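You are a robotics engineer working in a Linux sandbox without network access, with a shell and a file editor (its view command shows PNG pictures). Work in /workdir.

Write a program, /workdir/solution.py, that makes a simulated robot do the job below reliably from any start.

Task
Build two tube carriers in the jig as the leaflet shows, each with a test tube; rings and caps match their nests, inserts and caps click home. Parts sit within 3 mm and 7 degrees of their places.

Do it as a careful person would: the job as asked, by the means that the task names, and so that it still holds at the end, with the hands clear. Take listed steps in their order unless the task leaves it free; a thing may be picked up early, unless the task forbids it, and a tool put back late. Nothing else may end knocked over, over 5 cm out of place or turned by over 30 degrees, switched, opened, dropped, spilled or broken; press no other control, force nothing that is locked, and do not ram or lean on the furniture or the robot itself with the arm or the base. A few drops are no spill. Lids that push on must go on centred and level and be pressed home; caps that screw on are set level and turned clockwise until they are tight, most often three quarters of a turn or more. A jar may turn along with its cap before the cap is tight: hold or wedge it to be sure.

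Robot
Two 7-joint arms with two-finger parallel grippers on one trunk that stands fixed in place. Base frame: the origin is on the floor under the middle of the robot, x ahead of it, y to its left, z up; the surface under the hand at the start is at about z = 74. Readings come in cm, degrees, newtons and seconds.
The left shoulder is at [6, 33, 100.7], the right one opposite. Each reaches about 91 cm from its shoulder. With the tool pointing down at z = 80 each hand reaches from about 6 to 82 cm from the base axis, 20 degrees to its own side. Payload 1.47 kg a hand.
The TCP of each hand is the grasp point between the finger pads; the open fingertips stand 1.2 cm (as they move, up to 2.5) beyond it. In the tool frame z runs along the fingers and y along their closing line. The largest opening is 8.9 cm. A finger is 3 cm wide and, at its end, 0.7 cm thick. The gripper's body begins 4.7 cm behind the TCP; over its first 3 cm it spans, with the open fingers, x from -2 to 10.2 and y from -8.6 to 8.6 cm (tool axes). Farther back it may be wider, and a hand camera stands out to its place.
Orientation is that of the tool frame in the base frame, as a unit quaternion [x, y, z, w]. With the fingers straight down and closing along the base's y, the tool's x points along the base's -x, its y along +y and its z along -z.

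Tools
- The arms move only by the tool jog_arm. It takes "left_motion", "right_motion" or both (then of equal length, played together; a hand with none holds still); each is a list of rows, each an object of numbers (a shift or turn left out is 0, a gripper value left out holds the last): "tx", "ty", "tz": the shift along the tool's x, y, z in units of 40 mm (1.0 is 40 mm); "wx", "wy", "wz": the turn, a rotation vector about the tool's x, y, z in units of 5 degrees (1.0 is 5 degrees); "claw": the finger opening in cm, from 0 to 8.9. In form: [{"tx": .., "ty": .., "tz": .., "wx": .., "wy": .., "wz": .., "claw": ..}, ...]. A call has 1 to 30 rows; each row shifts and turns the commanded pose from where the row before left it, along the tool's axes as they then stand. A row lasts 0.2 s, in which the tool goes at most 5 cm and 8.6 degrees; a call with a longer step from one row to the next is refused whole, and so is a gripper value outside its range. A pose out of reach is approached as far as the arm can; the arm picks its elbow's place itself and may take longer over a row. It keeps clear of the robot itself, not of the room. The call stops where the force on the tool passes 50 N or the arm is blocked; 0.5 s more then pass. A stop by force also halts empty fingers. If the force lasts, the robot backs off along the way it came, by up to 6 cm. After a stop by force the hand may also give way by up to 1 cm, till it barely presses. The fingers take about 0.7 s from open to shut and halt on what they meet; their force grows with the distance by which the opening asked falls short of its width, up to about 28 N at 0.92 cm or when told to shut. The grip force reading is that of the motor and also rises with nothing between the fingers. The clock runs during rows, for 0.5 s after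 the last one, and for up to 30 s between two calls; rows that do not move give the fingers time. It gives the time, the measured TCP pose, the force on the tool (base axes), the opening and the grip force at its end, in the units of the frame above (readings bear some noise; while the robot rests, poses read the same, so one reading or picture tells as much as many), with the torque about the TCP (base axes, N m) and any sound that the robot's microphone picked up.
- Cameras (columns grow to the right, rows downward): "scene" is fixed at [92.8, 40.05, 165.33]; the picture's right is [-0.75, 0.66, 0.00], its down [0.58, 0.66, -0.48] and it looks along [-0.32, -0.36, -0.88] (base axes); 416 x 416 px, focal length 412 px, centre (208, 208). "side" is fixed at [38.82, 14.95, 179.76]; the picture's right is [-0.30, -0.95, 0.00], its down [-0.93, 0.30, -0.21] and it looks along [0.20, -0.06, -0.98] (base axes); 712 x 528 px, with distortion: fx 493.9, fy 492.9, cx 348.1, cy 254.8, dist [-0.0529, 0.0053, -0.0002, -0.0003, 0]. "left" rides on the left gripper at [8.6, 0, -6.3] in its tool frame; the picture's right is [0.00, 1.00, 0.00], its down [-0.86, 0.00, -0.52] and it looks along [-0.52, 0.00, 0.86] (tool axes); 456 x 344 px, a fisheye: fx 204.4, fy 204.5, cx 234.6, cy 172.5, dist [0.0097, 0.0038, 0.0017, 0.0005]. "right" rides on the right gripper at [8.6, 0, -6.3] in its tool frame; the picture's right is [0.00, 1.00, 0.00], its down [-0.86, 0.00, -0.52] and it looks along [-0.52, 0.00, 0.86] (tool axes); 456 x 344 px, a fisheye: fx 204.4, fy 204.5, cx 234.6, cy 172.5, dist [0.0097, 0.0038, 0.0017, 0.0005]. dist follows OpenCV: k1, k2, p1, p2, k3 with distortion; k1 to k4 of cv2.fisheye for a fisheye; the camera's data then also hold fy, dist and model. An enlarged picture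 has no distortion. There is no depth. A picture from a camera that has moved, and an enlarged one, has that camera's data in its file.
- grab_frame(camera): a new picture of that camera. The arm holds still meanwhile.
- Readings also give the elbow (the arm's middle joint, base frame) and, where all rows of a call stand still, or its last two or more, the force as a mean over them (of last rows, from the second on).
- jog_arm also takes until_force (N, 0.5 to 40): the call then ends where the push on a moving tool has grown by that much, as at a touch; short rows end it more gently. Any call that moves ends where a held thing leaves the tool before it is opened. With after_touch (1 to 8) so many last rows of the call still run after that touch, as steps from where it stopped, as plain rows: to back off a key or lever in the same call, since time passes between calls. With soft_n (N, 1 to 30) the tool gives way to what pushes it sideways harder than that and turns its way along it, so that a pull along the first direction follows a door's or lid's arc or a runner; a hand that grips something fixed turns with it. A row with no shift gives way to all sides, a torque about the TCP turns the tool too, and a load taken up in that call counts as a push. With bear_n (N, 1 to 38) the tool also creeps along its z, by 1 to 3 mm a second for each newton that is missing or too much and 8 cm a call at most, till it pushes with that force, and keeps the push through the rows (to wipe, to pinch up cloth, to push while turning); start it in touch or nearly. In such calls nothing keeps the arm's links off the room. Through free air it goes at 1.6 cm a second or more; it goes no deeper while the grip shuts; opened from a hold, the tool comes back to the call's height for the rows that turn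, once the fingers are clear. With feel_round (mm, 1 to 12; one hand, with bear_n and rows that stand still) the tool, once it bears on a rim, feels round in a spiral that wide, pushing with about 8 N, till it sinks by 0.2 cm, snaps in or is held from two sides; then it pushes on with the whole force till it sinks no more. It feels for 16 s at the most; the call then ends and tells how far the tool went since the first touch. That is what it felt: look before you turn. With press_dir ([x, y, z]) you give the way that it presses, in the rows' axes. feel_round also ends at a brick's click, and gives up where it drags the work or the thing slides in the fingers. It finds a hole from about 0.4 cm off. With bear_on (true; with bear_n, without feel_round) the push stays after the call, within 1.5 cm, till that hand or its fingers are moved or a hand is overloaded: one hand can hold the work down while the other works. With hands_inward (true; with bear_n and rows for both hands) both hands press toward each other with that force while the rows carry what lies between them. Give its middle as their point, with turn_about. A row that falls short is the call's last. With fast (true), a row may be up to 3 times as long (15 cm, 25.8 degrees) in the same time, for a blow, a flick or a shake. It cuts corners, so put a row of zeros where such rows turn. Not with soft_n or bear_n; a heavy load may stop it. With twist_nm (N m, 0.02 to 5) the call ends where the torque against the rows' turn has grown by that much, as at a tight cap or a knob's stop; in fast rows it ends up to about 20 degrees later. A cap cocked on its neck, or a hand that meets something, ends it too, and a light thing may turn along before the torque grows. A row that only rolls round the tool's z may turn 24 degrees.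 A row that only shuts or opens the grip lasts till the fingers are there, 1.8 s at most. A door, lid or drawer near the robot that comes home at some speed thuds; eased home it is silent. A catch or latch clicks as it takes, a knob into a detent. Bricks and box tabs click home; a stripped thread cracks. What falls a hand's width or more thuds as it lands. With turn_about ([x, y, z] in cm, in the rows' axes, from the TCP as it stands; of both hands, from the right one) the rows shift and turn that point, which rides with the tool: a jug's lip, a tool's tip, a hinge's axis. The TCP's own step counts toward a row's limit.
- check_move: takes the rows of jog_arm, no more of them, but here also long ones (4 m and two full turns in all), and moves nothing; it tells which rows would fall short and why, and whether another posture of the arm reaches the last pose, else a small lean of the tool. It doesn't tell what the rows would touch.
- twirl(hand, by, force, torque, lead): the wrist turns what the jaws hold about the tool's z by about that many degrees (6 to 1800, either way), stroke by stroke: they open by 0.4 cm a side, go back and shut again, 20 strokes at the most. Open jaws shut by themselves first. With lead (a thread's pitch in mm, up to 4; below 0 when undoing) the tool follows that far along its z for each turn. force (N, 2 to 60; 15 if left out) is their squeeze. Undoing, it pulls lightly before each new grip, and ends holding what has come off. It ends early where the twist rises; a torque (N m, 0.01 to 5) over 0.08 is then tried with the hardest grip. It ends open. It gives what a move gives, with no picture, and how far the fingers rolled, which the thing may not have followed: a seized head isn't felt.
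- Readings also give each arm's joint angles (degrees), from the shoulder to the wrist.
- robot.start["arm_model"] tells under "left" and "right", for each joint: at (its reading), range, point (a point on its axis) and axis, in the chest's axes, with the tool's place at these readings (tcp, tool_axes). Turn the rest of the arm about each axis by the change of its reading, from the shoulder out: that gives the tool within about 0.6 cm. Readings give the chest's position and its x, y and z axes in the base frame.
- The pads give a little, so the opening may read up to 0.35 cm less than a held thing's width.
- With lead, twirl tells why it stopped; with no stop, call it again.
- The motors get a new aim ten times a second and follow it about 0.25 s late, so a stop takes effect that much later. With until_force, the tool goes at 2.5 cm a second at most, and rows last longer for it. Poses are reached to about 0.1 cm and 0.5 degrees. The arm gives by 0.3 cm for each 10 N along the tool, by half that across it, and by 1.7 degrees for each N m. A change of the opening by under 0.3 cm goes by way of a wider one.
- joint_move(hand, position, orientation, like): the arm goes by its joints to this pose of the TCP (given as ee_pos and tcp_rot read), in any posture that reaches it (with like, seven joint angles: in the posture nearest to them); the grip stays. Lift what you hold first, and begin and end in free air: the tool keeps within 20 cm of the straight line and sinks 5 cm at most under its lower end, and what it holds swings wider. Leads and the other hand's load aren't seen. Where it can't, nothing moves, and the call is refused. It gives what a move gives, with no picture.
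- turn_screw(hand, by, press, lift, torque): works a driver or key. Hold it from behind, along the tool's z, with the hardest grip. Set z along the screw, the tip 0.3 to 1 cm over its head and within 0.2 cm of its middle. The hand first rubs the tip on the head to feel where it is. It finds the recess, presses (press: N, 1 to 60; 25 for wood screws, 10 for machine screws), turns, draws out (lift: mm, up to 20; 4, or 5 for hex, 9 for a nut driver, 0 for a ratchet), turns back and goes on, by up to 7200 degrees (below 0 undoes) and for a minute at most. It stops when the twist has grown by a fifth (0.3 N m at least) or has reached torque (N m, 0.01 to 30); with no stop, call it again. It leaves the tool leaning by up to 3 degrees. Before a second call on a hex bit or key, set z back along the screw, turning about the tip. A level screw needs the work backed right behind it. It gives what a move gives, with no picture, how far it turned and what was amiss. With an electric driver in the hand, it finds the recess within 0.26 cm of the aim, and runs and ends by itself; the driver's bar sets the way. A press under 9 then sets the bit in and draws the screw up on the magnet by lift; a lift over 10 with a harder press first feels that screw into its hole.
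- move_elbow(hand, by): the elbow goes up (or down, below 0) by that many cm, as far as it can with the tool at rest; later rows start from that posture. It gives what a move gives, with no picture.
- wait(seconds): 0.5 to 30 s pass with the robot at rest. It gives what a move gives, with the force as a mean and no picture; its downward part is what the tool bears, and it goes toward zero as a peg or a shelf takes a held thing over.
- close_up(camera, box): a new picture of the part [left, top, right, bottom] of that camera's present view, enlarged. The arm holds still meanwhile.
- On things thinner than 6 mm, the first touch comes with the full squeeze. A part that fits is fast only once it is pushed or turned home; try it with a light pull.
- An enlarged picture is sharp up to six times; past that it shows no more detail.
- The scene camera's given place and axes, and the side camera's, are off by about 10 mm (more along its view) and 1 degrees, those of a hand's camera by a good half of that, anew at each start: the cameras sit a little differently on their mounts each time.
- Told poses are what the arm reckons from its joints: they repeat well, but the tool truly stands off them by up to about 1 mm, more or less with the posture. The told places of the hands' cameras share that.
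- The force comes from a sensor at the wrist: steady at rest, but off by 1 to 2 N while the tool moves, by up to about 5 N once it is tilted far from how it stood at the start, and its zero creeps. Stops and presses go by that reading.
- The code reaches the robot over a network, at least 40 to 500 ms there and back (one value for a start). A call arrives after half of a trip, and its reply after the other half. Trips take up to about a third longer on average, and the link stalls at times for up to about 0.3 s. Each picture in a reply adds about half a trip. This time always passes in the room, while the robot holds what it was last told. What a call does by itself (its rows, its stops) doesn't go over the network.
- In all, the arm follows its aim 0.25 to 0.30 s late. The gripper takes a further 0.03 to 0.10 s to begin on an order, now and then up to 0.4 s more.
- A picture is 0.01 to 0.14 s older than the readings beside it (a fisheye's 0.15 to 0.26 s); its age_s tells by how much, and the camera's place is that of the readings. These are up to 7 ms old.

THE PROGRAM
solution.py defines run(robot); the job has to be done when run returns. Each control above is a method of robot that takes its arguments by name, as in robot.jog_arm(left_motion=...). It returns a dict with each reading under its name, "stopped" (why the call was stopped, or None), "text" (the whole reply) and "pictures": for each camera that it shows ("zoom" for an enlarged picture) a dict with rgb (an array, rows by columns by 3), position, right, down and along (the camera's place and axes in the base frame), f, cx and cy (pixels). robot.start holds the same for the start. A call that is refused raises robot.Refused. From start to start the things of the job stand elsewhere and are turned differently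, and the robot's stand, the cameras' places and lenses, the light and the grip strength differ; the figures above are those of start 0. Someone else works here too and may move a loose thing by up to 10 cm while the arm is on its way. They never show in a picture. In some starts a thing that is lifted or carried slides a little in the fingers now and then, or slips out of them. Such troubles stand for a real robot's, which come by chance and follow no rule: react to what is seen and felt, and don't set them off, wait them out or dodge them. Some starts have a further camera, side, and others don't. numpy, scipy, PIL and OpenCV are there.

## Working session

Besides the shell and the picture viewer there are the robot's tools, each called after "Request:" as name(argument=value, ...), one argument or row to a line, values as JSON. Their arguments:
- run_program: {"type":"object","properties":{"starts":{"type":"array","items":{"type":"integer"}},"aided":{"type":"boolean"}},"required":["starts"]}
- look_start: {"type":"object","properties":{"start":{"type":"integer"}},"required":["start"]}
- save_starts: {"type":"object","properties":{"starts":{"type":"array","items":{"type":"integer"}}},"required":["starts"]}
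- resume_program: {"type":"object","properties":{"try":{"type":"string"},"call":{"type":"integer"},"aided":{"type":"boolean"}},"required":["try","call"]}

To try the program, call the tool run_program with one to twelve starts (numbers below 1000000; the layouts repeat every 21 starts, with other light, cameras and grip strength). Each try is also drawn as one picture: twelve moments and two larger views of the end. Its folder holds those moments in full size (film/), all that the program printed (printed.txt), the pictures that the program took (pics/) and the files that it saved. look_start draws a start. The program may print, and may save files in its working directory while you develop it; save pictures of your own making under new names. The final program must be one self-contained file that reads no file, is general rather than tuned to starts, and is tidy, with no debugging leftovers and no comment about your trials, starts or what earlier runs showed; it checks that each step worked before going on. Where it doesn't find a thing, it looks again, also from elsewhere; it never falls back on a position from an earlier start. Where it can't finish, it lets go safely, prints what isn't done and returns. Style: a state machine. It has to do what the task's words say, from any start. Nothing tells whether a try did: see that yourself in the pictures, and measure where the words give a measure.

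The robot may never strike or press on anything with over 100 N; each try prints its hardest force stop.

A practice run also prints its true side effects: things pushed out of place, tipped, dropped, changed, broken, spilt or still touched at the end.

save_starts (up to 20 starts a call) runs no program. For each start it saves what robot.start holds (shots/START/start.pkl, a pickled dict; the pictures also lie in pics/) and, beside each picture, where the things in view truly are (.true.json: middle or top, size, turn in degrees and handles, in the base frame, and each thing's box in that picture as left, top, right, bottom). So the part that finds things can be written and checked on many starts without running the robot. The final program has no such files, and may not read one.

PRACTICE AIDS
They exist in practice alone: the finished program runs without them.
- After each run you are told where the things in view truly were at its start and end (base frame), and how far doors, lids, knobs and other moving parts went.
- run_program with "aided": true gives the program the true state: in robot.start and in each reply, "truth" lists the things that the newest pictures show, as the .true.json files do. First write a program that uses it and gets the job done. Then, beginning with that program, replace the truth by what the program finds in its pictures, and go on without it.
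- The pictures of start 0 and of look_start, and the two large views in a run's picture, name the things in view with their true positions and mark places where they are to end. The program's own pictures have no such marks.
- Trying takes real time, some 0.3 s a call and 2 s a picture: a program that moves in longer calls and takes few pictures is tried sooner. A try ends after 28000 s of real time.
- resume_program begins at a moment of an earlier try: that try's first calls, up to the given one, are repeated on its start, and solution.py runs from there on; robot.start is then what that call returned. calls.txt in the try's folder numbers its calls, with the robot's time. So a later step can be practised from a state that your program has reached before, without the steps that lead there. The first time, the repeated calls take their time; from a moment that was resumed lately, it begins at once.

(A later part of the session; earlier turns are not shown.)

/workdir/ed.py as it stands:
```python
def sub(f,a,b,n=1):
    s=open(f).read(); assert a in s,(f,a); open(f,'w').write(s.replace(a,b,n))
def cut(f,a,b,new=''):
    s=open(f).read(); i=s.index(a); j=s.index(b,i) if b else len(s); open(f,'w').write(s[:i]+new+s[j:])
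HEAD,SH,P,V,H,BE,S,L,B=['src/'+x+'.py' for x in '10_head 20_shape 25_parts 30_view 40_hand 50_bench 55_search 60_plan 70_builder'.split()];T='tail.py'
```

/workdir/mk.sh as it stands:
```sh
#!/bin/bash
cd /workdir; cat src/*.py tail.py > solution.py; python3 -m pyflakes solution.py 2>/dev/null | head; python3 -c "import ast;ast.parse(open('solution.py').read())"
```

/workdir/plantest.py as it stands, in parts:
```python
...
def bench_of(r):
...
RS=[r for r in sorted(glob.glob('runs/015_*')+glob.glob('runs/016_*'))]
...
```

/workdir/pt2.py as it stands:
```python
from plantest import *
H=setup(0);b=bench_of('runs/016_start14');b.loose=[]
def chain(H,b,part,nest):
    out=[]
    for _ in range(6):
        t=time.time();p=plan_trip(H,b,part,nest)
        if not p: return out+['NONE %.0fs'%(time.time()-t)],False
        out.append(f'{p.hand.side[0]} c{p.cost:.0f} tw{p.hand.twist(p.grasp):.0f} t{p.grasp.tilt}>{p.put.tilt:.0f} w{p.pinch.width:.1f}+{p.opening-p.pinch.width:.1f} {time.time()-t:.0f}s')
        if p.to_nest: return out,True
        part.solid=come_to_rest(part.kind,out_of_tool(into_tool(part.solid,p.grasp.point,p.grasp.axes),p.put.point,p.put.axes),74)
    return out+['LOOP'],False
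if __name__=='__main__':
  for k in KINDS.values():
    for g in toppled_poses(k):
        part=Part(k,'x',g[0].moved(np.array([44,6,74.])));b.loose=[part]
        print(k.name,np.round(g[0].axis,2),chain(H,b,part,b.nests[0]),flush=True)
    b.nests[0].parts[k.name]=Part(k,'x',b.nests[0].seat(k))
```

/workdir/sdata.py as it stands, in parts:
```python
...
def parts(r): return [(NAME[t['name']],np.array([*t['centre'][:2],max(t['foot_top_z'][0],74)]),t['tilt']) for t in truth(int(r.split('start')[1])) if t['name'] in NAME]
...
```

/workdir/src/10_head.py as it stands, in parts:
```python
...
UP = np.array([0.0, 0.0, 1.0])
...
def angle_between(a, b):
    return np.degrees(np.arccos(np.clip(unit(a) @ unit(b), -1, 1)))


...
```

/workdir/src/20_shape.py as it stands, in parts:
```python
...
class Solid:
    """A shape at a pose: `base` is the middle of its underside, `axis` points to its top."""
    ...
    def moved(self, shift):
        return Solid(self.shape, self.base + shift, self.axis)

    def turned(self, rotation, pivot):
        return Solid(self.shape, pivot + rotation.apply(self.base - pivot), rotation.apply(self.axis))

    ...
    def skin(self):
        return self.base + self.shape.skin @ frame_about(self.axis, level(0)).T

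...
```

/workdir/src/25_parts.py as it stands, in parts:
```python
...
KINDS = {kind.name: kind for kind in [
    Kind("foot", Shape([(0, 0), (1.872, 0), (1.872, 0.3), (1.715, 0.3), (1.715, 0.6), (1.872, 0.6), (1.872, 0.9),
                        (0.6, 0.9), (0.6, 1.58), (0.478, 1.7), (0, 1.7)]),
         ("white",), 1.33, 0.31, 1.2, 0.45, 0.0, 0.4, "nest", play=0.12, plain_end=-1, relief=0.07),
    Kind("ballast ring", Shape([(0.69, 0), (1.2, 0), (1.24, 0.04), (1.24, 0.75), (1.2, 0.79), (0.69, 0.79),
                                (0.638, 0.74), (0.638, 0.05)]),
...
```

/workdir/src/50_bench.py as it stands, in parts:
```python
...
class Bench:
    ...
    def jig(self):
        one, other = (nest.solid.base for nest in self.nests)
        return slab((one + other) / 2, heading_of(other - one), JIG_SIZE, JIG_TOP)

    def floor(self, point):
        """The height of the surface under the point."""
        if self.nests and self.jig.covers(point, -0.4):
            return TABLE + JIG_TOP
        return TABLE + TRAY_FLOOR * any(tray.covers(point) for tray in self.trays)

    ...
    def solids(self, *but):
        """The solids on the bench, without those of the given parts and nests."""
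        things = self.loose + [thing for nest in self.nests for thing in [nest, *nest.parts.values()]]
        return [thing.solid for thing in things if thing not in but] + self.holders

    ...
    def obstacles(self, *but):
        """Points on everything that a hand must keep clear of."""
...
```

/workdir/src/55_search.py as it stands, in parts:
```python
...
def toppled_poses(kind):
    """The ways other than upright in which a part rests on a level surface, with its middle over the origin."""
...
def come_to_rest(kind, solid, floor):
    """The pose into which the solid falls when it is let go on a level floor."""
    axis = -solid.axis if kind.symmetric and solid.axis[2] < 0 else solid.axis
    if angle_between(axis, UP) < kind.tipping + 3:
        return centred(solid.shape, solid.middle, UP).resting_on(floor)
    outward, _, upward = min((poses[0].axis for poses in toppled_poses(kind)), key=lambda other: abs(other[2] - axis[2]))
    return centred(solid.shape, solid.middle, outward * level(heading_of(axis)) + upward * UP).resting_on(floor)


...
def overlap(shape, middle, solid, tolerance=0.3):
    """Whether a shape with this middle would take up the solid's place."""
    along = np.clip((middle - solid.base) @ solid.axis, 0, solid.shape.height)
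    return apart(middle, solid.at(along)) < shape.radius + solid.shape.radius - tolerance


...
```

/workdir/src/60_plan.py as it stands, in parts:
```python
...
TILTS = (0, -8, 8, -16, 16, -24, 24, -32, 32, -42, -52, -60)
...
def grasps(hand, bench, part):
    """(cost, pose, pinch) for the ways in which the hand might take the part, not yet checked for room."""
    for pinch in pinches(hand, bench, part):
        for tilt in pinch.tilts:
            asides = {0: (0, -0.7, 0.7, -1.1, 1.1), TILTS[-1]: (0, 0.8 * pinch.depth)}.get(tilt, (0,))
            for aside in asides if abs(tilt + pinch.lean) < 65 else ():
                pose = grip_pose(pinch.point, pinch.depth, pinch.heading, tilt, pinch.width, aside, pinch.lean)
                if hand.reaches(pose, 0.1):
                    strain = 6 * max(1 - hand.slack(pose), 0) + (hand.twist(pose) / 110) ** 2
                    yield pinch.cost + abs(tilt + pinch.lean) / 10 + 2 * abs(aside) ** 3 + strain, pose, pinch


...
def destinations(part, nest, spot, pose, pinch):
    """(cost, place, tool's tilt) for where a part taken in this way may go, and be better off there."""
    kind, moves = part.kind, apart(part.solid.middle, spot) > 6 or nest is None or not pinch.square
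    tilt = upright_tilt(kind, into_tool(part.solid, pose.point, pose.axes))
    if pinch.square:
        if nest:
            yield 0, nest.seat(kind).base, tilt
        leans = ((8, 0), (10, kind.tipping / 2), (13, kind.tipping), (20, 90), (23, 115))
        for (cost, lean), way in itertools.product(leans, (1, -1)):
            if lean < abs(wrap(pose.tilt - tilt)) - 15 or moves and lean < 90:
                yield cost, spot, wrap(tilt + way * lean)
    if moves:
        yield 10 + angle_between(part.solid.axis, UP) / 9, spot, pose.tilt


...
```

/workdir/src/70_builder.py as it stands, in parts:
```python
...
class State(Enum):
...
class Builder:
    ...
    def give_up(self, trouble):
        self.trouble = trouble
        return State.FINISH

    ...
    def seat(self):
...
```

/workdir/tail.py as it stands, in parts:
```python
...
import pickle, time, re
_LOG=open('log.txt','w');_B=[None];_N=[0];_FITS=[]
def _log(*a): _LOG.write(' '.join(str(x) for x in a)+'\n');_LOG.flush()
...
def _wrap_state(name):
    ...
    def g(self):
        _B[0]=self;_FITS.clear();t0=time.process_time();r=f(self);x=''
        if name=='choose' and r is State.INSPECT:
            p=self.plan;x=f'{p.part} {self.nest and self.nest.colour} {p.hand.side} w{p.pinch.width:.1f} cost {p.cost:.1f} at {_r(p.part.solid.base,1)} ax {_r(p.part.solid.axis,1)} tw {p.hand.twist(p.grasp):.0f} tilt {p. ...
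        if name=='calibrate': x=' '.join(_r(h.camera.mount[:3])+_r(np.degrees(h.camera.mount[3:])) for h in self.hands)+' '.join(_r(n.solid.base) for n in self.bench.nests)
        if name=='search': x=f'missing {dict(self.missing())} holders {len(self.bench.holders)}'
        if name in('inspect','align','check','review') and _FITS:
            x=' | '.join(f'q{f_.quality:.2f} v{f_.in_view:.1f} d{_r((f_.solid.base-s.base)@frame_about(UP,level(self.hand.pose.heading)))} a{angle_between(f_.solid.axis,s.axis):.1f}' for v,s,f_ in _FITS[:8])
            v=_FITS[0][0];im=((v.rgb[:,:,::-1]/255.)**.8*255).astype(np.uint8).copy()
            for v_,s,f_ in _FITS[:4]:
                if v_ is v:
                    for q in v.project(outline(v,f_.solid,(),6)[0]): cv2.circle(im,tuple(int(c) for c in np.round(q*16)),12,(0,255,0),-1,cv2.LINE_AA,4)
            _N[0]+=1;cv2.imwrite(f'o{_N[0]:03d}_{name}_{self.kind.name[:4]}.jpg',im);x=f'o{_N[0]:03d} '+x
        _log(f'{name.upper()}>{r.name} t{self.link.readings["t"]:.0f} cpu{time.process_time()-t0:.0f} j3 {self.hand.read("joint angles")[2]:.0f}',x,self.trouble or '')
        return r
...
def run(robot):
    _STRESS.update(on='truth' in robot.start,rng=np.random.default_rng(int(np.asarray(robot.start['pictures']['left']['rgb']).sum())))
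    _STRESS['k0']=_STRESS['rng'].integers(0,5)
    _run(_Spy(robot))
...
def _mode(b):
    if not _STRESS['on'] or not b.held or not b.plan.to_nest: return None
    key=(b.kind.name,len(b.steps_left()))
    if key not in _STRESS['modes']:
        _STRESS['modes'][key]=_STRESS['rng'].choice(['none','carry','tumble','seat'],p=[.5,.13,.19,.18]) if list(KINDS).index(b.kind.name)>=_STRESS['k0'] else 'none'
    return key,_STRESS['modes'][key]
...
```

```bash
cd /workdir; python3 - <<'E'
from ed import *
sub(S,"key=lambda other: abs(other[2] - axis[2]))","key=lambda other: abs(angle_between(other, UP) - lean))")
sub(S,"    if angle_between(axis, UP) < kind.tipping + 3:","    lean = angle_between(axis, UP)\n    if lean < kind.tipping + 3:")
sub(L,"(20, 90), (23, 115))","(20, 90), (23, 115 if kind.tipping < 45 else 100))")
sub(L,"asides = {0: (0, -0.7, 0.7, -1.1, 1.1), TILTS[-1]: (0, 0.8 * pinch.depth)}.get(tilt, (0,))","asides = {0: (0, -0.7, 0.7, -1.1, 1.1), TILTS[-1]: (0, 0.8 * pinch.depth)}.get(tilt, (0,))\n            asides = asides if part.solid.axis[2] > 0.7 or tilt == 0 else (0, -0.5, 0.5)")
E
python3 pt2.py | cut -c1-200
cat > pt3.py <<'E'
from pt2 import *
from scipy.spatial import cKDTree
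rng=np.random.default_rng(int(sys.argv[1]));t0=time.time();n=0;lens=Counter()
while time.time()-t0<float(sys.argv[2]):
    r=RS[rng.integers(len(RS))];b=bench_of(r);K=list(KINDS.values());i=rng.integers(7);k=K[i]
    for kk in K[:i]:
        for nest in b.nests:
            p=[p for p in b.loose if p.kind is kk][0];b.loose.remove(p);p.solid=nest.seat(kk);nest.parts[kk.name]=p
    part=[p for p in b.loose if p.kind is k][0];G=[[Solid(k.shape,np.zeros(3))]]+toppled_poses(k)
    if k.name=='tube': G=G[2:]
    g=G[rng.integers(len(G))];s=g[0].turned(Rotation.from_rotvec(rng.uniform(0,7)*UP),g[0].middle)
    c=b.jig.origin;pos=np.array([*(c[:2]+rng.normal(0,[7,7] if rng.random()<.6 else [13,22])),0]);pos[2]=b.floor(pos)
    if not(32<pos[0]<80 and abs(pos[1])<50): continue
    s=s.moved(pos);O=b.obstacles(part);O=O[O[:,2]>pos[2]+.05]
    if cKDTree(O[:,:2]).query(s.skin()[:,:2])[0].min()<.1 or any(overlap(k.shape,s.middle,o) for o in b.solids(part)): continue
    part.solid=s;o,ok=chain(H,b,part,b.nests[rng.integers(2)]);n+=1;lens[len(o) if ok else 0]+=1
    if not ok: print(r[-7:],k.name,np.round(s.middle,1),np.round(s.axis,2),'jig',np.round((s.middle-c)@b.jig.axes,1),o[:3],flush=True)
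print(n,lens)
E
export OMP_NUM_THREADS=1 OPENBLAS_NUM_THREADS=1; (python3 pt3.py 0 400 > o0.txt 2>&1 & python3 pt3.py 1 400 > o1.txt 2>&1; wait); cat o0.txt o1.txt
```

```text
foot [ 0.5   0.   -0.87] (['l c24 tw40 t0>-60 w3.7+1.5 2s', 'l c11 tw-2 t0>-59 w3.7+1.5 0s', 'r c1 tw-0 t0>-0 w1.2+1.5 1s'], True)
foot [ 0.  0. -1.] (['l c26 tw0 t24>-56 w3.7+1.5 2s', 'l c11 tw0 t0>-59 w3.7+1.5 0s', 'r c1 tw0 t0>-0 w1.2+1.5 1s'], True)
foot [1. 0. 0.] (['l c11 tw35 t0>-59 w3.7+1.5 0s', 'r c1 tw-0 t0>-0 w1.2+1.5 2s'], True)
ballast ring [1. 0. 0.] (['l c13 tw35 t0>-58 w2.5+1.5 1s', 'r c1 tw0 t0>-0 w2.5+1.5 1s'], True)
body [ 0.  0. -1.] (['l c24 tw0 t8>-57 w3.3+1.5 2s', 'l c3 tw0 t32>-58 w3.3+1.5 0s'], True)
body [1. 0. 0.] (['l c3 tw34 t32>-58 w3.3+1.5 0s'], True)
marker ring [1. 0. 0.] (['l c11 tw35 t0>-57 w3.8+1.5 0s', 'r c1 tw0 t0>-0 w3.8+1.5 1s'], True)
insert [ 0.  0. -1.] (['l c24 tw0 t8>-57 w1.8+1.5 2s', 'l c10 tw0 t24>-57 w2.7+1.5 1s', 'r c0 tw0 t0>-0 w2.6+1.5 0s'], True)
insert [0.99 0.   0.16] (['l c10 tw34 t24>-57 w2.7+1.5 0s', 'r c0 tw0 t0>-0 w2.6+1.5 0s'], True)
tube [ 0.  0. -1.] (['l c24 tw0 t8>-57 w1.3+1.5 2s', 'l c3 tw0 t32>-58 w1.3+1.5 0s'], True)
tube [1. 0. 0.] (['l c3 tw33 t32>-58 w1.3+1.5 0s'], True)
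cap [ 0.  0. -1.] (['l c24 tw0 t8>-57 w1.7+1.5 2s', 'l c3 tw0 t32>-58 w1.7+1.5 0s'], True)
cap [1. 0. 0.] (['l c3 tw35 t32>-58 w1.7+1.5 1s'], True)
114 Counter({1: 61, 2: 33, 3: 20})
58 Counter({1: 31, 2: 21, 3: 6})
```

```bash
cd /workdir; python3 - <<'E'
from ed import *
sub(T,"_B[0]=self;_FITS.clear();t0=time.process_time();r=f(self);x=''","_B[0]=self;_FITS.clear();t0=time.process_time();r=f(self);x=''\n        if time.time()-_T0>3000 and r not in(State.FINISH,State.DONE): r=self.give_up('DEV time cap')")
sub(T,"_LOG=open","_T0=time.time();_LOG=open")
sub(T,"rng'].integers(0,5)","rng'].integers(0,6)")
sub(T,"p=[.5,.13,.19,.18]","p=[.45,.15,.15,.25]")
E
./mk.sh
```

```text
(no output)
```

Request:
run_program(
  starts=[14,16,10,57,0,1,2,3,4,5],
  aided=true,
)

```text
start 14: the program ran to its end; ended at 1122 s after 431 calls; force stops 0; side effects: none; picture: runs/019_start14/film.png
truly, at the start (base frame, cm): carrier jig middle [66.3, -10.4, 75.0], turned 96.0 degrees; carrier foot middle [60.6, 31.0, 74.9], turned -178.0 degrees; ballast ring middle [42.2, -8.5, 74.4], turned 16.0 degrees; carrier body middle [73.6, 26.1, 75.8], turned 16.0 degrees; marker ring middle [77.5, -43.0, 74.5], turned -138.0 degrees; empty test tube middle [41.3, 0.9, 77.8], turned 141.0 degrees; carrier foot middle [50.8, 15.5, 74.9], turned 140.0 degrees; ballast ring middle [57.7, -16.5, 74.4], turned 140.0 degrees; carrier body middle [80.2, 36.4, 75.8], turned -4.0 degrees; marker ring middle [46.1, 3.1, 74.5], turned -13.0 degrees; empty test tube middle [63.4, -33.5, 78.2], turned -90.0 degrees; carrier insert middle [69.6, -37.8, 76.2], turned 138.0 degrees; test tube cap middle [72.9, -33.6, 74.8], turned 164.0 degrees; carrier insert middle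 [56.6, -36.6, 76.2], turned -81.0 degrees; test tube cap middle [64.8, -38.5, 75.2], turned 179.0 degrees; carrier parts tray middle [62.5, 14.5, 74.5], turned -90.0 degrees
truly, at the end (base frame, cm): carrier jig middle [66.3, -10.4, 75.0], turned 96.0 degrees; carrier foot middle [65.7, -6.4, 76.5], turned 140.0 degrees; ballast ring middle [65.7, -6.3, 77.0], turned 10.0 degrees; carrier body middle [65.7, -6.3, 78.4], turned -50.0 degrees; marker ring middle [66.6, -14.4, 77.1], turned -112.0 degrees; empty test tube middle [65.8, -6.4, 81.5], turned -135.0 degrees; carrier foot middle [66.6, -14.4, 76.5], turned 148.0 degrees; ballast ring middle [66.6, -14.4, 77.0], turned -150.0 degrees; carrier body middle [66.6, -14.4, 78.4], turned 150.0 degrees; marker ring middle [65.7, -6.3, 77.1], turned -36.0 degrees; empty test tube middle [66.7, -14.4, 81.5], turned -74.0 degrees; carrier insert middle [65.7, -6.4, 79.2], turned -154.0 degrees; test tube cap middle [66.7, -14.4, 85.0], turned -92.0 degrees; carrier insert middle [66.6, -14.4, 79.2], turned -58.0 degrees; test tube cap middle [65.8, -6.4, 85.0], turned 168.0 degrees; ring and tube tray middle [62.5, -30.5, 75.4], turned -90.0 degrees
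Both carriers are built.

start 16: the program ran to its end; ended at 1081 s after 262 calls; force stops 0; side effects: none; picture: runs/019_start16/film.png
truly, at the start (base frame, cm): carrier jig middle [54.7, -3.4, 75.0], turned 57.0 degrees; carrier foot middle [59.8, 46.5, 74.9], turned 110.0 degrees; ballast ring middle [66.6, -2.2, 74.4], turned 121.0 degrees; carrier body middle [37.7, 22.5, 75.8], turned 73.0 degrees; marker ring middle [42.4, -18.8, 74.5], turned -163.0 degrees; empty test tube middle [42.0, 4.7, 77.8], turned -149.0 degrees; carrier foot middle [45.2, 33.5, 74.9], turned 82.0 degrees; ballast ring middle [49.6, 27.3, 74.8], turned 80.0 degrees; carrier body middle [75.9, 39.0, 75.8], turned 59.0 degrees; marker ring middle [48.4, -39.9, 74.5], turned 177.0 degrees; empty test tube middle [43.9, -32.4, 77.8], turned 117.0 degrees; carrier insert middle [54.7, -40.8, 75.8], turned -143.0 degrees; test tube cap middle [62.8, -30.5, 75.2], turned -60.0 degrees; carrier insert middle [75.5, -30.1, 75.8], turned -46.0 degrees; test tube cap middle [50.4, -20.5, 75.2], turned -126.0 degrees; carrier parts tray middle [57.5, 19.5, 74.5], turned -90.0 degrees
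truly, at the end (base frame, cm): carrier jig middle [54.7, -3.4, 75.0], turned 57.0 degrees; carrier foot middle [56.6, 0.1, 76.5], turned 63.0 degrees; ballast ring middle [65.7, -2.6, 75.3], turned 110.0 degrees; carrier body middle [37.7, 22.5, 75.8], turned 73.0 degrees; marker ring middle [42.4, -18.8, 74.5], turned -163.0 degrees; empty test tube middle [42.0, 4.7, 77.8], turned -149.0 degrees; carrier foot middle [52.3, -6.7, 76.5], turned 52.0 degrees; ballast ring middle [37.8, -3.8, 74.4], turned 32.0 degrees; carrier body middle [75.9, 39.0, 75.8], turned 59.0 degrees; marker ring middle [48.4, -39.9, 74.5], turned 177.0 degrees; empty test tube middle [43.9, -32.4, 77.8], turned 117.0 degrees; carrier insert middle [54.7, -40.8, 75.8], turned -143.0 degrees; test tube cap middle [62.8, -30.5, 75.2], turned -60.0 degrees; carrier insert middle [75.5, -30.1, 75.8], turned -46.0 degrees; test tube cap middle [50.4, -20.5, 75.2], turned -126.0 degrees; ring and tube tray middle [57.5, -25.5, 75.4], turned -90.0 degrees
Stopped, since DEV time cap. Not done: ballast ring in the yellow nest, ballast ring in the blue nest, body in the yellow nest, body in the blue nest, marker ring in the yellow nest, marker ring in the blue nest, insert in the yellow nest, insert in the blue nest, tube in the yellow nest, tube in the blue nest, cap in the yellow nest, cap in the blue nest.

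start 10: the program ran to its end; ended at 1146 s after 311 calls; force stops 0; side effects: none; picture: runs/019_start10/film.png
truly, at the start (base frame, cm): carrier jig middle [62.5, -8.0, 75.0], turned -90.0 degrees; carrier foot middle [63.8, 33.8, 74.9], turned 76.0 degrees; ballast ring middle [49.2, 15.6, 74.4], turned 22.0 degrees; carrier body middle [68.6, 21.7, 76.2], turned 119.0 degrees; marker ring middle [68.2, -44.0, 74.5], turned 65.0 degrees; empty test tube middle [71.8, -12.5, 77.8], turned -174.0 degrees; carrier foot middle [46.2, -1.6, 74.9], turned -62.0 degrees; ballast ring middle [54.7, -6.3, 74.4], turned 110.0 degrees; carrier body middle [83.6, 21.1, 75.8], turned 55.0 degrees; marker ring middle [46.0, -29.3, 74.5], turned 55.0 degrees; empty test tube middle [40.6, -24.4, 77.8], turned -157.0 degrees; carrier insert middle [72.7, -28.1, 76.2], turned -117.0 degrees; test tube cap middle [53.1, -0.4, 74.8], turned 16.0 degrees; carrier insert middle [70.0, -18.8, 75.8], turned -93.0 degrees; test tube cap middle [53.5, -13.2, 74.8], turned -119.0 degrees; carrier parts tray middle [62.5, 14.5, 74.5], turned -90.0 degrees
truly, at the end (base frame, cm): carrier jig middle [62.5, -8.0, 75.0], turned -90.0 degrees; carrier foot middle [62.7, -11.9, 76.5], turned 99.0 degrees; ballast ring middle [62.7, -11.9, 77.0], turned 37.0 degrees; carrier body middle [44.0, -5.9, 75.8], turned 86.0 degrees; marker ring middle [68.2, -44.0, 74.5], turned 65.0 degrees; empty test tube middle [71.8, -12.5, 77.8], turned -174.0 degrees; carrier foot middle [62.8, -4.0, 76.5], turned -53.0 degrees; ballast ring middle [62.8, -4.0, 77.0], turned 133.0 degrees; carrier body middle [83.6, 21.1, 75.8], turned 55.0 degrees; marker ring middle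 [46.0, -29.3, 74.5], turned 55.0 degrees; empty test tube middle [40.6, -24.4, 77.8], turned -157.0 degrees; carrier insert middle [72.7, -28.1, 76.2], turned -117.0 degrees; test tube cap middle [53.1, -0.4, 74.8], turned 16.0 degrees; carrier insert middle [70.0, -18.8, 75.8], turned -93.0 degrees; test tube cap middle [53.5, -13.2, 74.8], turned -119.0 degrees; ring and tube tray middle [64.5, -30.5, 75.4], turned -90.0 degrees
Stopped, since DEV time cap. Not done: body in the yellow nest, body in the blue nest, marker ring in the yellow nest, marker ring in the blue nest, insert in the yellow nest, insert in the blue nest, tube in the yellow nest, tube in the blue nest, cap in the yellow nest, cap in the blue nest.

start 57: the program ran to its end; ended at 1038 s after 255 calls; force stops 0; side effects: none; picture: runs/019_start57/film.png
truly, at the start (base frame, cm): carrier jig middle [52.3, -6.1, 75.0], turned -177.0 degrees; carrier foot middle [54.7, 33.6, 74.9], turned 52.0 degrees; ballast ring middle [34.2, 7.3, 74.4], turned 22.0 degrees; carrier body middle [50.6, 12.7, 76.2], turned -113.0 degrees; marker ring middle [41.7, -40.1, 74.5], turned -151.0 degrees; empty test tube middle [48.9, -18.1, 78.2], turned 41.0 degrees; carrier foot middle [59.1, 26.1, 75.3], turned 104.0 degrees; ballast ring middle [46.5, 27.3, 74.4], turned 161.0 degrees; carrier body middle [55.5, 19.2, 76.2], turned -26.0 degrees; marker ring middle [57.4, -39.4, 74.5], turned -66.0 degrees; empty test tube middle [57.4, -29.6, 78.2], turned 76.0 degrees; carrier insert middle [41.0, -22.5, 75.8], turned -178.0 degrees; test tube cap middle [63.2, -12.2, 74.8], turned 0.0 degrees; carrier insert middle [54.7, -18.7, 76.2], turned 145.0 degrees; test tube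 cap middle [68.4, -20.5, 74.8], turned 62.0 degrees; ring and tube tray middle [57.5, -25.5, 75.4], turned -90.0 degrees
truly, at the end (base frame, cm): carrier jig middle [52.3, -6.1, 75.0], turned -177.0 degrees; carrier foot middle [48.3, -6.5, 76.5], turned 8.0 degrees; ballast ring middle [48.3, -6.5, 77.0], turned 14.0 degrees; carrier body middle [37.5, 16.5, 75.8], turned -111.0 degrees; marker ring middle [52.3, -7.9, 76.4], turned -42.0 degrees; empty test tube middle [48.9, -18.1, 78.2], turned 41.0 degrees; carrier foot middle [56.4, -6.1, 76.5], turned -144.0 degrees; ballast ring middle [56.3, -6.1, 77.0], turned 125.0 degrees; carrier body middle [56.3, -6.0, 78.4], turned -50.0 degrees; marker ring middle [37.9, 6.1, 74.5], turned 60.0 degrees; empty test tube middle [57.4, -29.6, 78.2], turned 76.0 degrees; carrier insert middle [41.0, -22.4, 75.8], turned -177.0 degrees; test tube cap middle [63.2, -12.2, 74.8], turned 0.0 degrees; carrier insert middle [54.7, -18.7, 76.2], turned 145.0 degrees; test tube cap middle [68.4, -20.5, 74.8], turned 62.0 degrees; ring and tube tray middle [57.5, -25.5, 75.4], turned -90.0 degrees
Stopped, since DEV time cap. Not done: body in the blue nest, marker ring in the blue nest, insert in the yellow nest, insert in the blue nest, tube in the yellow nest, tube in the blue nest, cap in the yellow nest, cap in the blue nest.

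start 0: the program ran to its end; ended at 823 s after 306 calls; force stops 0; side effects: none; picture: runs/019_start0/film.png
truly, at the start (base frame, cm): carrier jig middle [67.5, 2.0, 75.0], turned -90.0 degrees; carrier foot middle [62.3, 32.7, 75.3], turned -180.0 degrees; ballast ring middle [89.6, 29.2, 74.4], turned -130.0 degrees; carrier body middle [76.3, -1.2, 75.8], turned -107.0 degrees; marker ring middle [47.2, -22.2, 74.5], turned 130.0 degrees; empty test tube middle [67.2, -15.4, 78.2], turned 46.0 degrees; carrier foot middle [73.9, 25.1, 75.3], turned 32.0 degrees; ballast ring middle [78.1, 38.0, 74.4], turned 129.0 degrees; carrier body middle [50.2, 6.9, 75.8], turned -86.0 degrees; marker ring middle [47.4, 14.5, 74.5], turned 24.0 degrees; empty test tube middle [77.8, -26.0, 77.8], turned -105.0 degrees; carrier insert middle [65.2, -37.0, 75.8], turned -108.0 degrees; test tube cap middle [62.8, -21.1, 75.2], turned 91.0 degrees; carrier insert middle [56.8, -27.1, 75.8], turned -130.0 degrees; test tube cap middle [72.7, -8.7, 74.8], turned 156.0 degrees; ring and tube tray middle [67.5, -20.5, 75.4], turned -90.0 degrees
truly, at the end (base frame, cm): carrier jig middle [67.4, 2.0, 75.0], turned -90.0 degrees; carrier foot middle [67.7, -1.9, 76.5], turned 58.0 degrees; ballast ring middle [67.7, -1.9, 77.0], turned -161.0 degrees; carrier body middle [67.7, 6.0, 78.4], turned -115.0 degrees; marker ring middle [67.7, 6.1, 77.1], turned 167.0 degrees; empty test tube middle [67.8, -1.9, 81.5], turned 51.0 degrees; carrier foot middle [67.7, 6.0, 76.5], turned 5.0 degrees; ballast ring middle [67.7, 6.0, 77.0], turned 72.0 degrees; carrier body middle [67.7, -1.9, 78.4], turned -103.0 degrees; marker ring middle [67.7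, -1.8, 77.1], turned -7.0 degrees; empty test tube middle [67.6, 5.9, 81.5], turned -84.0 degrees; carrier insert middle [67.7, -1.9, 79.2], turned -100.0 degrees; test tube cap middle [67.6, 5.9, 85.0], turned 103.0 degrees; carrier insert middle [67.7, 6.0, 79.2], turned -7.0 degrees; test tube cap middle [67.8, -1.9, 85.0], turned 22.0 degrees; carrier parts tray middle [67.5, 24.5, 74.5], turned -90.0 degrees
Both carriers are built.

start 1: the program ran to its end; ended at 588 s after 249 calls; force stops 0; side effects: none; picture: runs/019_start1/film.png
truly, at the start (base frame, cm): carrier jig middle [50.2, 11.4, 75.0], turned 2.0 degrees; carrier foot middle [59.6, 28.6, 75.3], turned -156.0 degrees; ballast ring middle [43.0, 2.7, 74.4], turned -160.0 degrees; carrier body middle [69.9, 54.7, 75.8], turned 69.0 degrees; marker ring middle [64.2, -21.8, 74.9], turned 11.0 degrees; empty test tube middle [65.7, -2.9, 77.8], turned 176.0 degrees; carrier foot middle [68.3, 32.9, 75.3], turned 165.0 degrees; ballast ring middle [87.0, 38.5, 74.4], turned 143.0 degrees; carrier body middle [66.1, 47.7, 75.8], turned -19.0 degrees; marker ring middle [71.0, -36.4, 74.5], turned 35.0 degrees; empty test tube middle [72.3, 0.7, 77.8], turned 8.0 degrees; carrier insert middle [57.0, -18.5, 76.2], turned -171.0 degrees; test tube cap middle [43.8, -2.9, 74.8], turned 18.0 degrees; carrier insert middle [81.0, -23.2, 75.8], turned -164.0 degrees; test tube cap middle [51.7, -31.5, 74.8], turned 169.0 degrees; carrier parts tray middle [62.5, 29.5, 74.5], turned -90.0 degrees
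truly, at the end (base frame, cm): carrier jig middle [50.2, 11.4, 75.0], turned 2.0 degrees; carrier foot middle [46.2, 11.5, 76.5], turned -178.0 degrees; ballast ring middle [46.2, 11.5, 77.0], turned -176.0 degrees; carrier body middle [46.2, 11.5, 78.4], turned 21.0 degrees; marker ring middle [46.2, 11.5, 77.1], turned 58.0 degrees; empty test tube middle [46.3, 11.3, 81.5], turned 177.0 degrees; carrier foot middle [54.2, 11.8, 76.5], turned 141.0 degrees; ballast ring middle [54.1, 11.8, 77.0], turned 125.0 degrees; carrier body middle [54.1, 11.8, 78.4], turned -56.0 degrees; marker ring middle [54.1, 11.8, 77.1], turned 78.0 degrees; empty test tube middle [54.3, 11.7, 81.5], turned 5.0 degrees; carrier insert middle [46.2, 11.5, 79.2], turned -90.0 degrees; test tube cap middle [46.3, 11.3, 85.0], turned 77.0 degrees; carrier insert middle [54.2, 11.8, 79.2], turned -144.0 degrees; test tube cap middle [54.3, 11.7, 85.0], turned -151.0 degrees; carrier parts tray middle [62.5, 29.5, 74.5], turned -90.0 degrees
Both carriers are built.

start 2: the program ran to its end; ended at 1253 s after 412 calls; force stops 0; side effects: none; picture: runs/019_start2/film.png
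truly, at the start (base frame, cm): carrier jig middle [61.7, -3.4, 75.0], turned 120.0 degrees; carrier foot middle [58.4, 41.0, 74.9], turned 49.0 degrees; ballast ring middle [61.3, 16.5, 74.8], turned 78.0 degrees; carrier body middle [33.3, 15.4, 75.8], turned -125.0 degrees; marker ring middle [53.0, -23.2, 74.9], turned -1.0 degrees; empty test tube middle [47.4, -15.6, 77.8], turned -154.0 degrees; carrier foot middle [56.2, 27.6, 75.3], turned 3.0 degrees; ballast ring middle [51.6, 12.4, 74.8], turned 121.0 degrees; carrier body middle [39.9, 33.0, 75.8], turned -110.0 degrees; marker ring middle [42.1, 7.1, 74.5], turned -158.0 degrees; empty test tube middle [70.8, -38.8, 77.8], turned 37.0 degrees; carrier insert middle [52.7, -17.6, 76.2], turned -64.0 degrees; test tube cap middle [43.8, -34.5, 74.8], turned 168.0 degrees; carrier insert middle [64.7, -28.8, 76.2], turned 153.0 degrees; test tube cap middle [73.3, -34.6, 74.8], turned 38.0 degrees; ring and tube tray middle [57.5, -25.5, 75.4], turned -90.0 degrees
truly, at the end (base frame, cm): carrier jig middle [61.7, -3.4, 75.0], turned 120.0 degrees; carrier foot middle [63.6, -6.9, 76.5], turned 6.0 degrees; ballast ring middle [63.6, -6.9, 77.0], turned 60.0 degrees; carrier body middle [63.6, -6.9, 78.4], turned -126.0 degrees; marker ring middle [63.6, -6.9, 77.1], turned -30.0 degrees; empty test tube middle [63.6, -6.9, 81.5], turned -152.0 degrees; carrier foot middle [59.5, 0.0, 76.7], turned 60.0 degrees; ballast ring middle [59.6, 0.0, 77.1], turned 105.0 degrees; carrier body middle [59.6, 0.1, 78.5], turned -140.0 degrees; marker ring middle [59.6, 0.1, 77.3], turned -67.0 degrees; empty test tube middle [57.6, -1.0, 79.3], turned 142.0 degrees; carrier insert middle [59.7, 0.2, 79.3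], turned -75.0 degrees; test tube cap middle [43.8, -34.5, 74.8], turned 168.0 degrees; carrier insert middle [63.6, -6.9, 79.2], turned 143.0 degrees; test tube cap middle [73.3, -34.6, 74.8], turned 38.0 degrees; ring and tube tray middle [57.5, -25.5, 75.4], turned -90.0 degrees
Stopped, since DEV time cap. Not done: tube in the blue nest, cap in the yellow nest, cap in the blue nest.

start 3: the program ran to its end; ended at 1310 s after 441 calls; force stops 0; side effects: none; picture: runs/019_start3/film.png
truly, at the start (base frame, cm): carrier jig middle [57.5, 2.0, 75.0], turned -90.0 degrees; carrier foot middle [63.9, 24.2, 75.3], turned -151.0 degrees; ballast ring middle [65.3, 50.6, 74.4], turned -63.0 degrees; carrier body middle [44.1, 29.5, 75.8], turned -48.0 degrees; marker ring middle [47.0, -6.7, 74.5], turned -20.0 degrees; empty test tube middle [44.1, 6.0, 77.8], turned -25.0 degrees; carrier foot middle [50.9, 23.3, 75.3], turned 91.0 degrees; ballast ring middle [72.7, 29.0, 74.4], turned 35.0 degrees; carrier body middle [67.1, 9.2, 75.8], turned 15.0 degrees; marker ring middle [37.5, 11.9, 74.5], turned -151.0 degrees; empty test tube middle [65.0, -9.4, 77.8], turned -126.0 degrees; carrier insert middle [59.7, -25.2, 76.2], turned -166.0 degrees; test tube cap middle [42.1, 0.3, 74.8], turned -152.0 degrees; carrier insert middle [68.6, -22.5, 75.8], turned 172.0 degrees; test tube cap middle [46.4, -24.3, 74.8], turned 36.0 degrees; ring and tube tray middle [57.5, -20.5, 75.4], turned -90.0 degrees
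truly, at the end (base frame, cm): carrier jig middle [57.5, 2.0, 75.0], turned -90.0 degrees; carrier foot middle [57.8, -2.0, 76.5], turned 175.0 degrees; ballast ring middle [57.8, -2.0, 77.0], turned -113.0 degrees; carrier body middle [57.8, 6.0, 78.4], turned -70.0 degrees; marker ring middle [57.8, 5.9, 77.1], turned 54.0 degrees; empty test tube middle [57.9, 5.9, 81.5], turned -17.0 degrees; carrier foot middle [57.8, 6.0, 76.5], turned 67.0 degrees; ballast ring middle [57.8, 6.0, 77.0], turned 20.0 degrees; carrier body middle [57.8, -2.0, 78.4], turned -55.0 degrees; marker ring middle [57.8, -1.9, 77.1], turned 165.0 degrees; empty test tube middle [57.9, -1.9, 81.5], turned -119.0 degrees; carrier insert middle [57.8, 6.0, 79.2], turned -87.0 degrees; test tube cap middle [57.9, 5.9, 85.0], turned -138.0 degrees; carrier insert middle [57.8, -2.0, 79.2], turned 57.0 degrees; test tube cap middle [58.8, -1.7, 85.4], turned 65.0 degrees; carrier parts tray middle [57.5, 24.5, 74.5], turned -90.0 degrees
Stopped, since DEV time cap. Not done: cap in the blue nest.

start 4: the program ran to its end; ended at 1150 s after 324 calls; force stops 0; side effects: none; picture: runs/019_start4/film.png
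truly, at the start (base frame, cm): carrier jig middle [57.5, -3.0, 75.0], turned -90.0 degrees; carrier foot middle [37.8, 5.9, 74.9], turned -4.0 degrees; ballast ring middle [54.0, 12.5, 74.8], turned -127.0 degrees; carrier body middle [60.4, 13.5, 76.2], turned 24.0 degrees; marker ring middle [56.7, -43.6, 74.5], turned -17.0 degrees; empty test tube middle [48.9, -30.1, 78.2], turned 10.0 degrees; carrier foot middle [52.4, 19.9, 75.3], turned -164.0 degrees; ballast ring middle [38.5, -2.9, 74.4], turned 177.0 degrees; carrier body middle [49.8, 36.6, 75.8], turned 173.0 degrees; marker ring middle [65.5, -2.8, 74.5], turned -90.0 degrees; empty test tube middle [66.1, -7.2, 77.8], turned 170.0 degrees; carrier insert middle [50.6, -37.0, 75.8], turned 143.0 degrees; test tube cap middle [65.1, -37.4, 74.8], turned -41.0 degrees; carrier insert middle [52.7, -30.2, 76.2], turned -134.0 degrees; test tube cap middle [81.9, -30.2, 74.8], turned 172.0 degrees; ring and tube tray middle [57.5, -25.5, 75.4], turned -90.0 degrees
truly, at the end (base frame, cm): carrier jig middle [57.5, -3.0, 75.0], turned -90.0 degrees; carrier foot middle [57.7, -6.9, 76.5], turned -29.0 degrees; ballast ring middle [57.7, -6.9, 77.0], turned -171.0 degrees; carrier body middle [57.6, -6.9, 78.4], turned -15.0 degrees; marker ring middle [57.7, 1.0, 77.1], turned 27.0 degrees; empty test tube middle [57.7, 1.1, 81.5], turned 39.0 degrees; carrier foot middle [57.7, 1.0, 76.5], turned 179.0 degrees; ballast ring middle [57.7, 1.0, 77.0], turned -166.0 degrees; carrier body middle [57.7, 1.0, 78.4], turned 136.0 degrees; marker ring middle [57.7, -6.9, 77.1], turned -123.0 degrees; empty test tube middle [57.7, -6.9, 81.5], turned -90.0 degrees; carrier insert middle [57.7, 1.0,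 79.2], turned -158.0 degrees; test tube cap middle [57.7, 1.1, 85.0], turned 110.0 degrees; carrier insert middle [57.7, -6.9, 79.2], turned -82.0 degrees; test tube cap middle [44.0, -6.0, 74.8], turned -120.0 degrees; ring and tube tray middle [57.5, -25.5, 75.4], turned -90.0 degrees
Stopped, since DEV time cap. Not done: tube in the blue nest, cap in the blue nest.

start 5: the program ran to its end; ended at 851 s after 310 calls; force stops 0; side effects: none; picture: runs/019_start5/film.png
truly, at the start (base frame, cm): carrier jig middle [67.5, 2.0, 75.0], turned -90.0 degrees; carrier foot middle [76.4, 22.3, 75.3], turned 43.0 degrees; ballast ring middle [44.3, 15.6, 74.4], turned -94.0 degrees; carrier body middle [70.5, 42.7, 75.8], turned 61.0 degrees; marker ring middle [47.7, 6.0, 74.5], turned -107.0 degrees; empty test tube middle [50.3, -13.4, 77.8], turned -176.0 degrees; carrier foot middle [51.9, 38.3, 74.9], turned -120.0 degrees; ballast ring middle [54.3, 26.2, 74.4], turned 149.0 degrees; carrier body middle [48.0, -1.4, 75.8], turned 63.0 degrees; marker ring middle [64.5, -13.7, 74.9], turned -90.0 degrees; empty test tube middle [68.4, -18.4, 78.2], turned 45.0 degrees; carrier insert middle [78.4, 7.8, 75.8], turned 115.0 degrees; test tube cap middle [53.0, -28.0, 74.8], turned 46.0 degrees; carrier insert middle [75.5, -0.1, 75.8], turned -62.0 degrees; test tube cap middle [53.2, 10.5, 74.8], turned -113.0 degrees; ring and tube tray middle [67.5, -20.5, 75.4], turned -90.0 degrees
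truly, at the end (base frame, cm): carrier jig middle [67.5, 2.0, 75.0], turned -90.0 degrees; carrier foot middle [67.7, -2.0, 76.5], turned -8.0 degrees; ballast ring middle [67.7, -2.0, 77.0], turned -120.0 degrees; carrier body middle [67.7, 5.9, 78.4], turned 29.0 degrees; marker ring middle [67.7, 5.9, 77.1], turned -16.0 degrees; empty test tube middle [67.7, -2.1, 81.5], turned -175.0 degrees; carrier foot middle [67.7, 6.0, 76.5], turned -151.0 degrees; ballast ring middle [67.7, 6.0, 77.0], turned 134.0 degrees; carrier body middle [67.7, -2.0, 78.4], turned 52.0 degrees; marker ring middle [67.7, -2.0, 77.1], turned -149.0 degrees; empty test tube middle [67.7, 5.9, 81.5], turned 133.0 degrees; carrier insert middle [67.7, -2.0, 79.2], turned 105.0 degrees; test tube cap middle [67.8, 6.0, 85.0], turned 71.0 degrees; carrier insert middle [67.7, 6.0, 79.2], turned -54.0 degrees; test tube cap middle [67.7, -2.1, 85.0], turned -130.0 degrees; ring and tube tray middle [67.5, -20.5, 75.4], turned -90.0 degrees
Both carriers are built.
```

```bash
cd /workdir && ls && wc -l src/* && ls runs | tail -30
```

```text
calib2.pkl
calib2.py
calib3.py
calib_shapes.py
dev.py
e.py
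e1.py
e2.py
e3.py
e4.py
e5.py
e6.py
e7.py
e8.py
ed.py
exp_drag.py
idtest.py
iksim.py
lg.py
lib0.py
mk.sh
mont.py
o0.txt
o1.txt
pics
plantest.py
pt2.py
pt3.py
runs
sdata.py
shots
sl.py
solution.py
src
src_016
start0
sv.py
t.py
t1.py
t2.py
t3.py
t4.py
t5.py
t6.py
t7.py
t8.py
tail.py
tool_list.py
truth.py
tube0.pkl
tube1.pkl
v
    60 src/10_head.py
   183 src/20_shape.py
    67 src/25_parts.py
   210 src/30_view.py
   283 src/40_hand.py
   141 src/50_bench.py
   293 src/55_search.py
   266 src/60_plan.py
   481 src/70_builder.py
  1984 total
016_start10
016_start12
016_start14
016_start16
016_start17
016_start18
016_start19
016_start32
016_start48
016_start50
016_start57
016_start7
017_start15
017_start16
018_start10
018_start14
018_start15
018_start16
018_start48
018_start57
019_start0
019_start1
019_start10
019_start14
019_start16
019_start2
019_start3
019_start4
019_start5
019_start57
```

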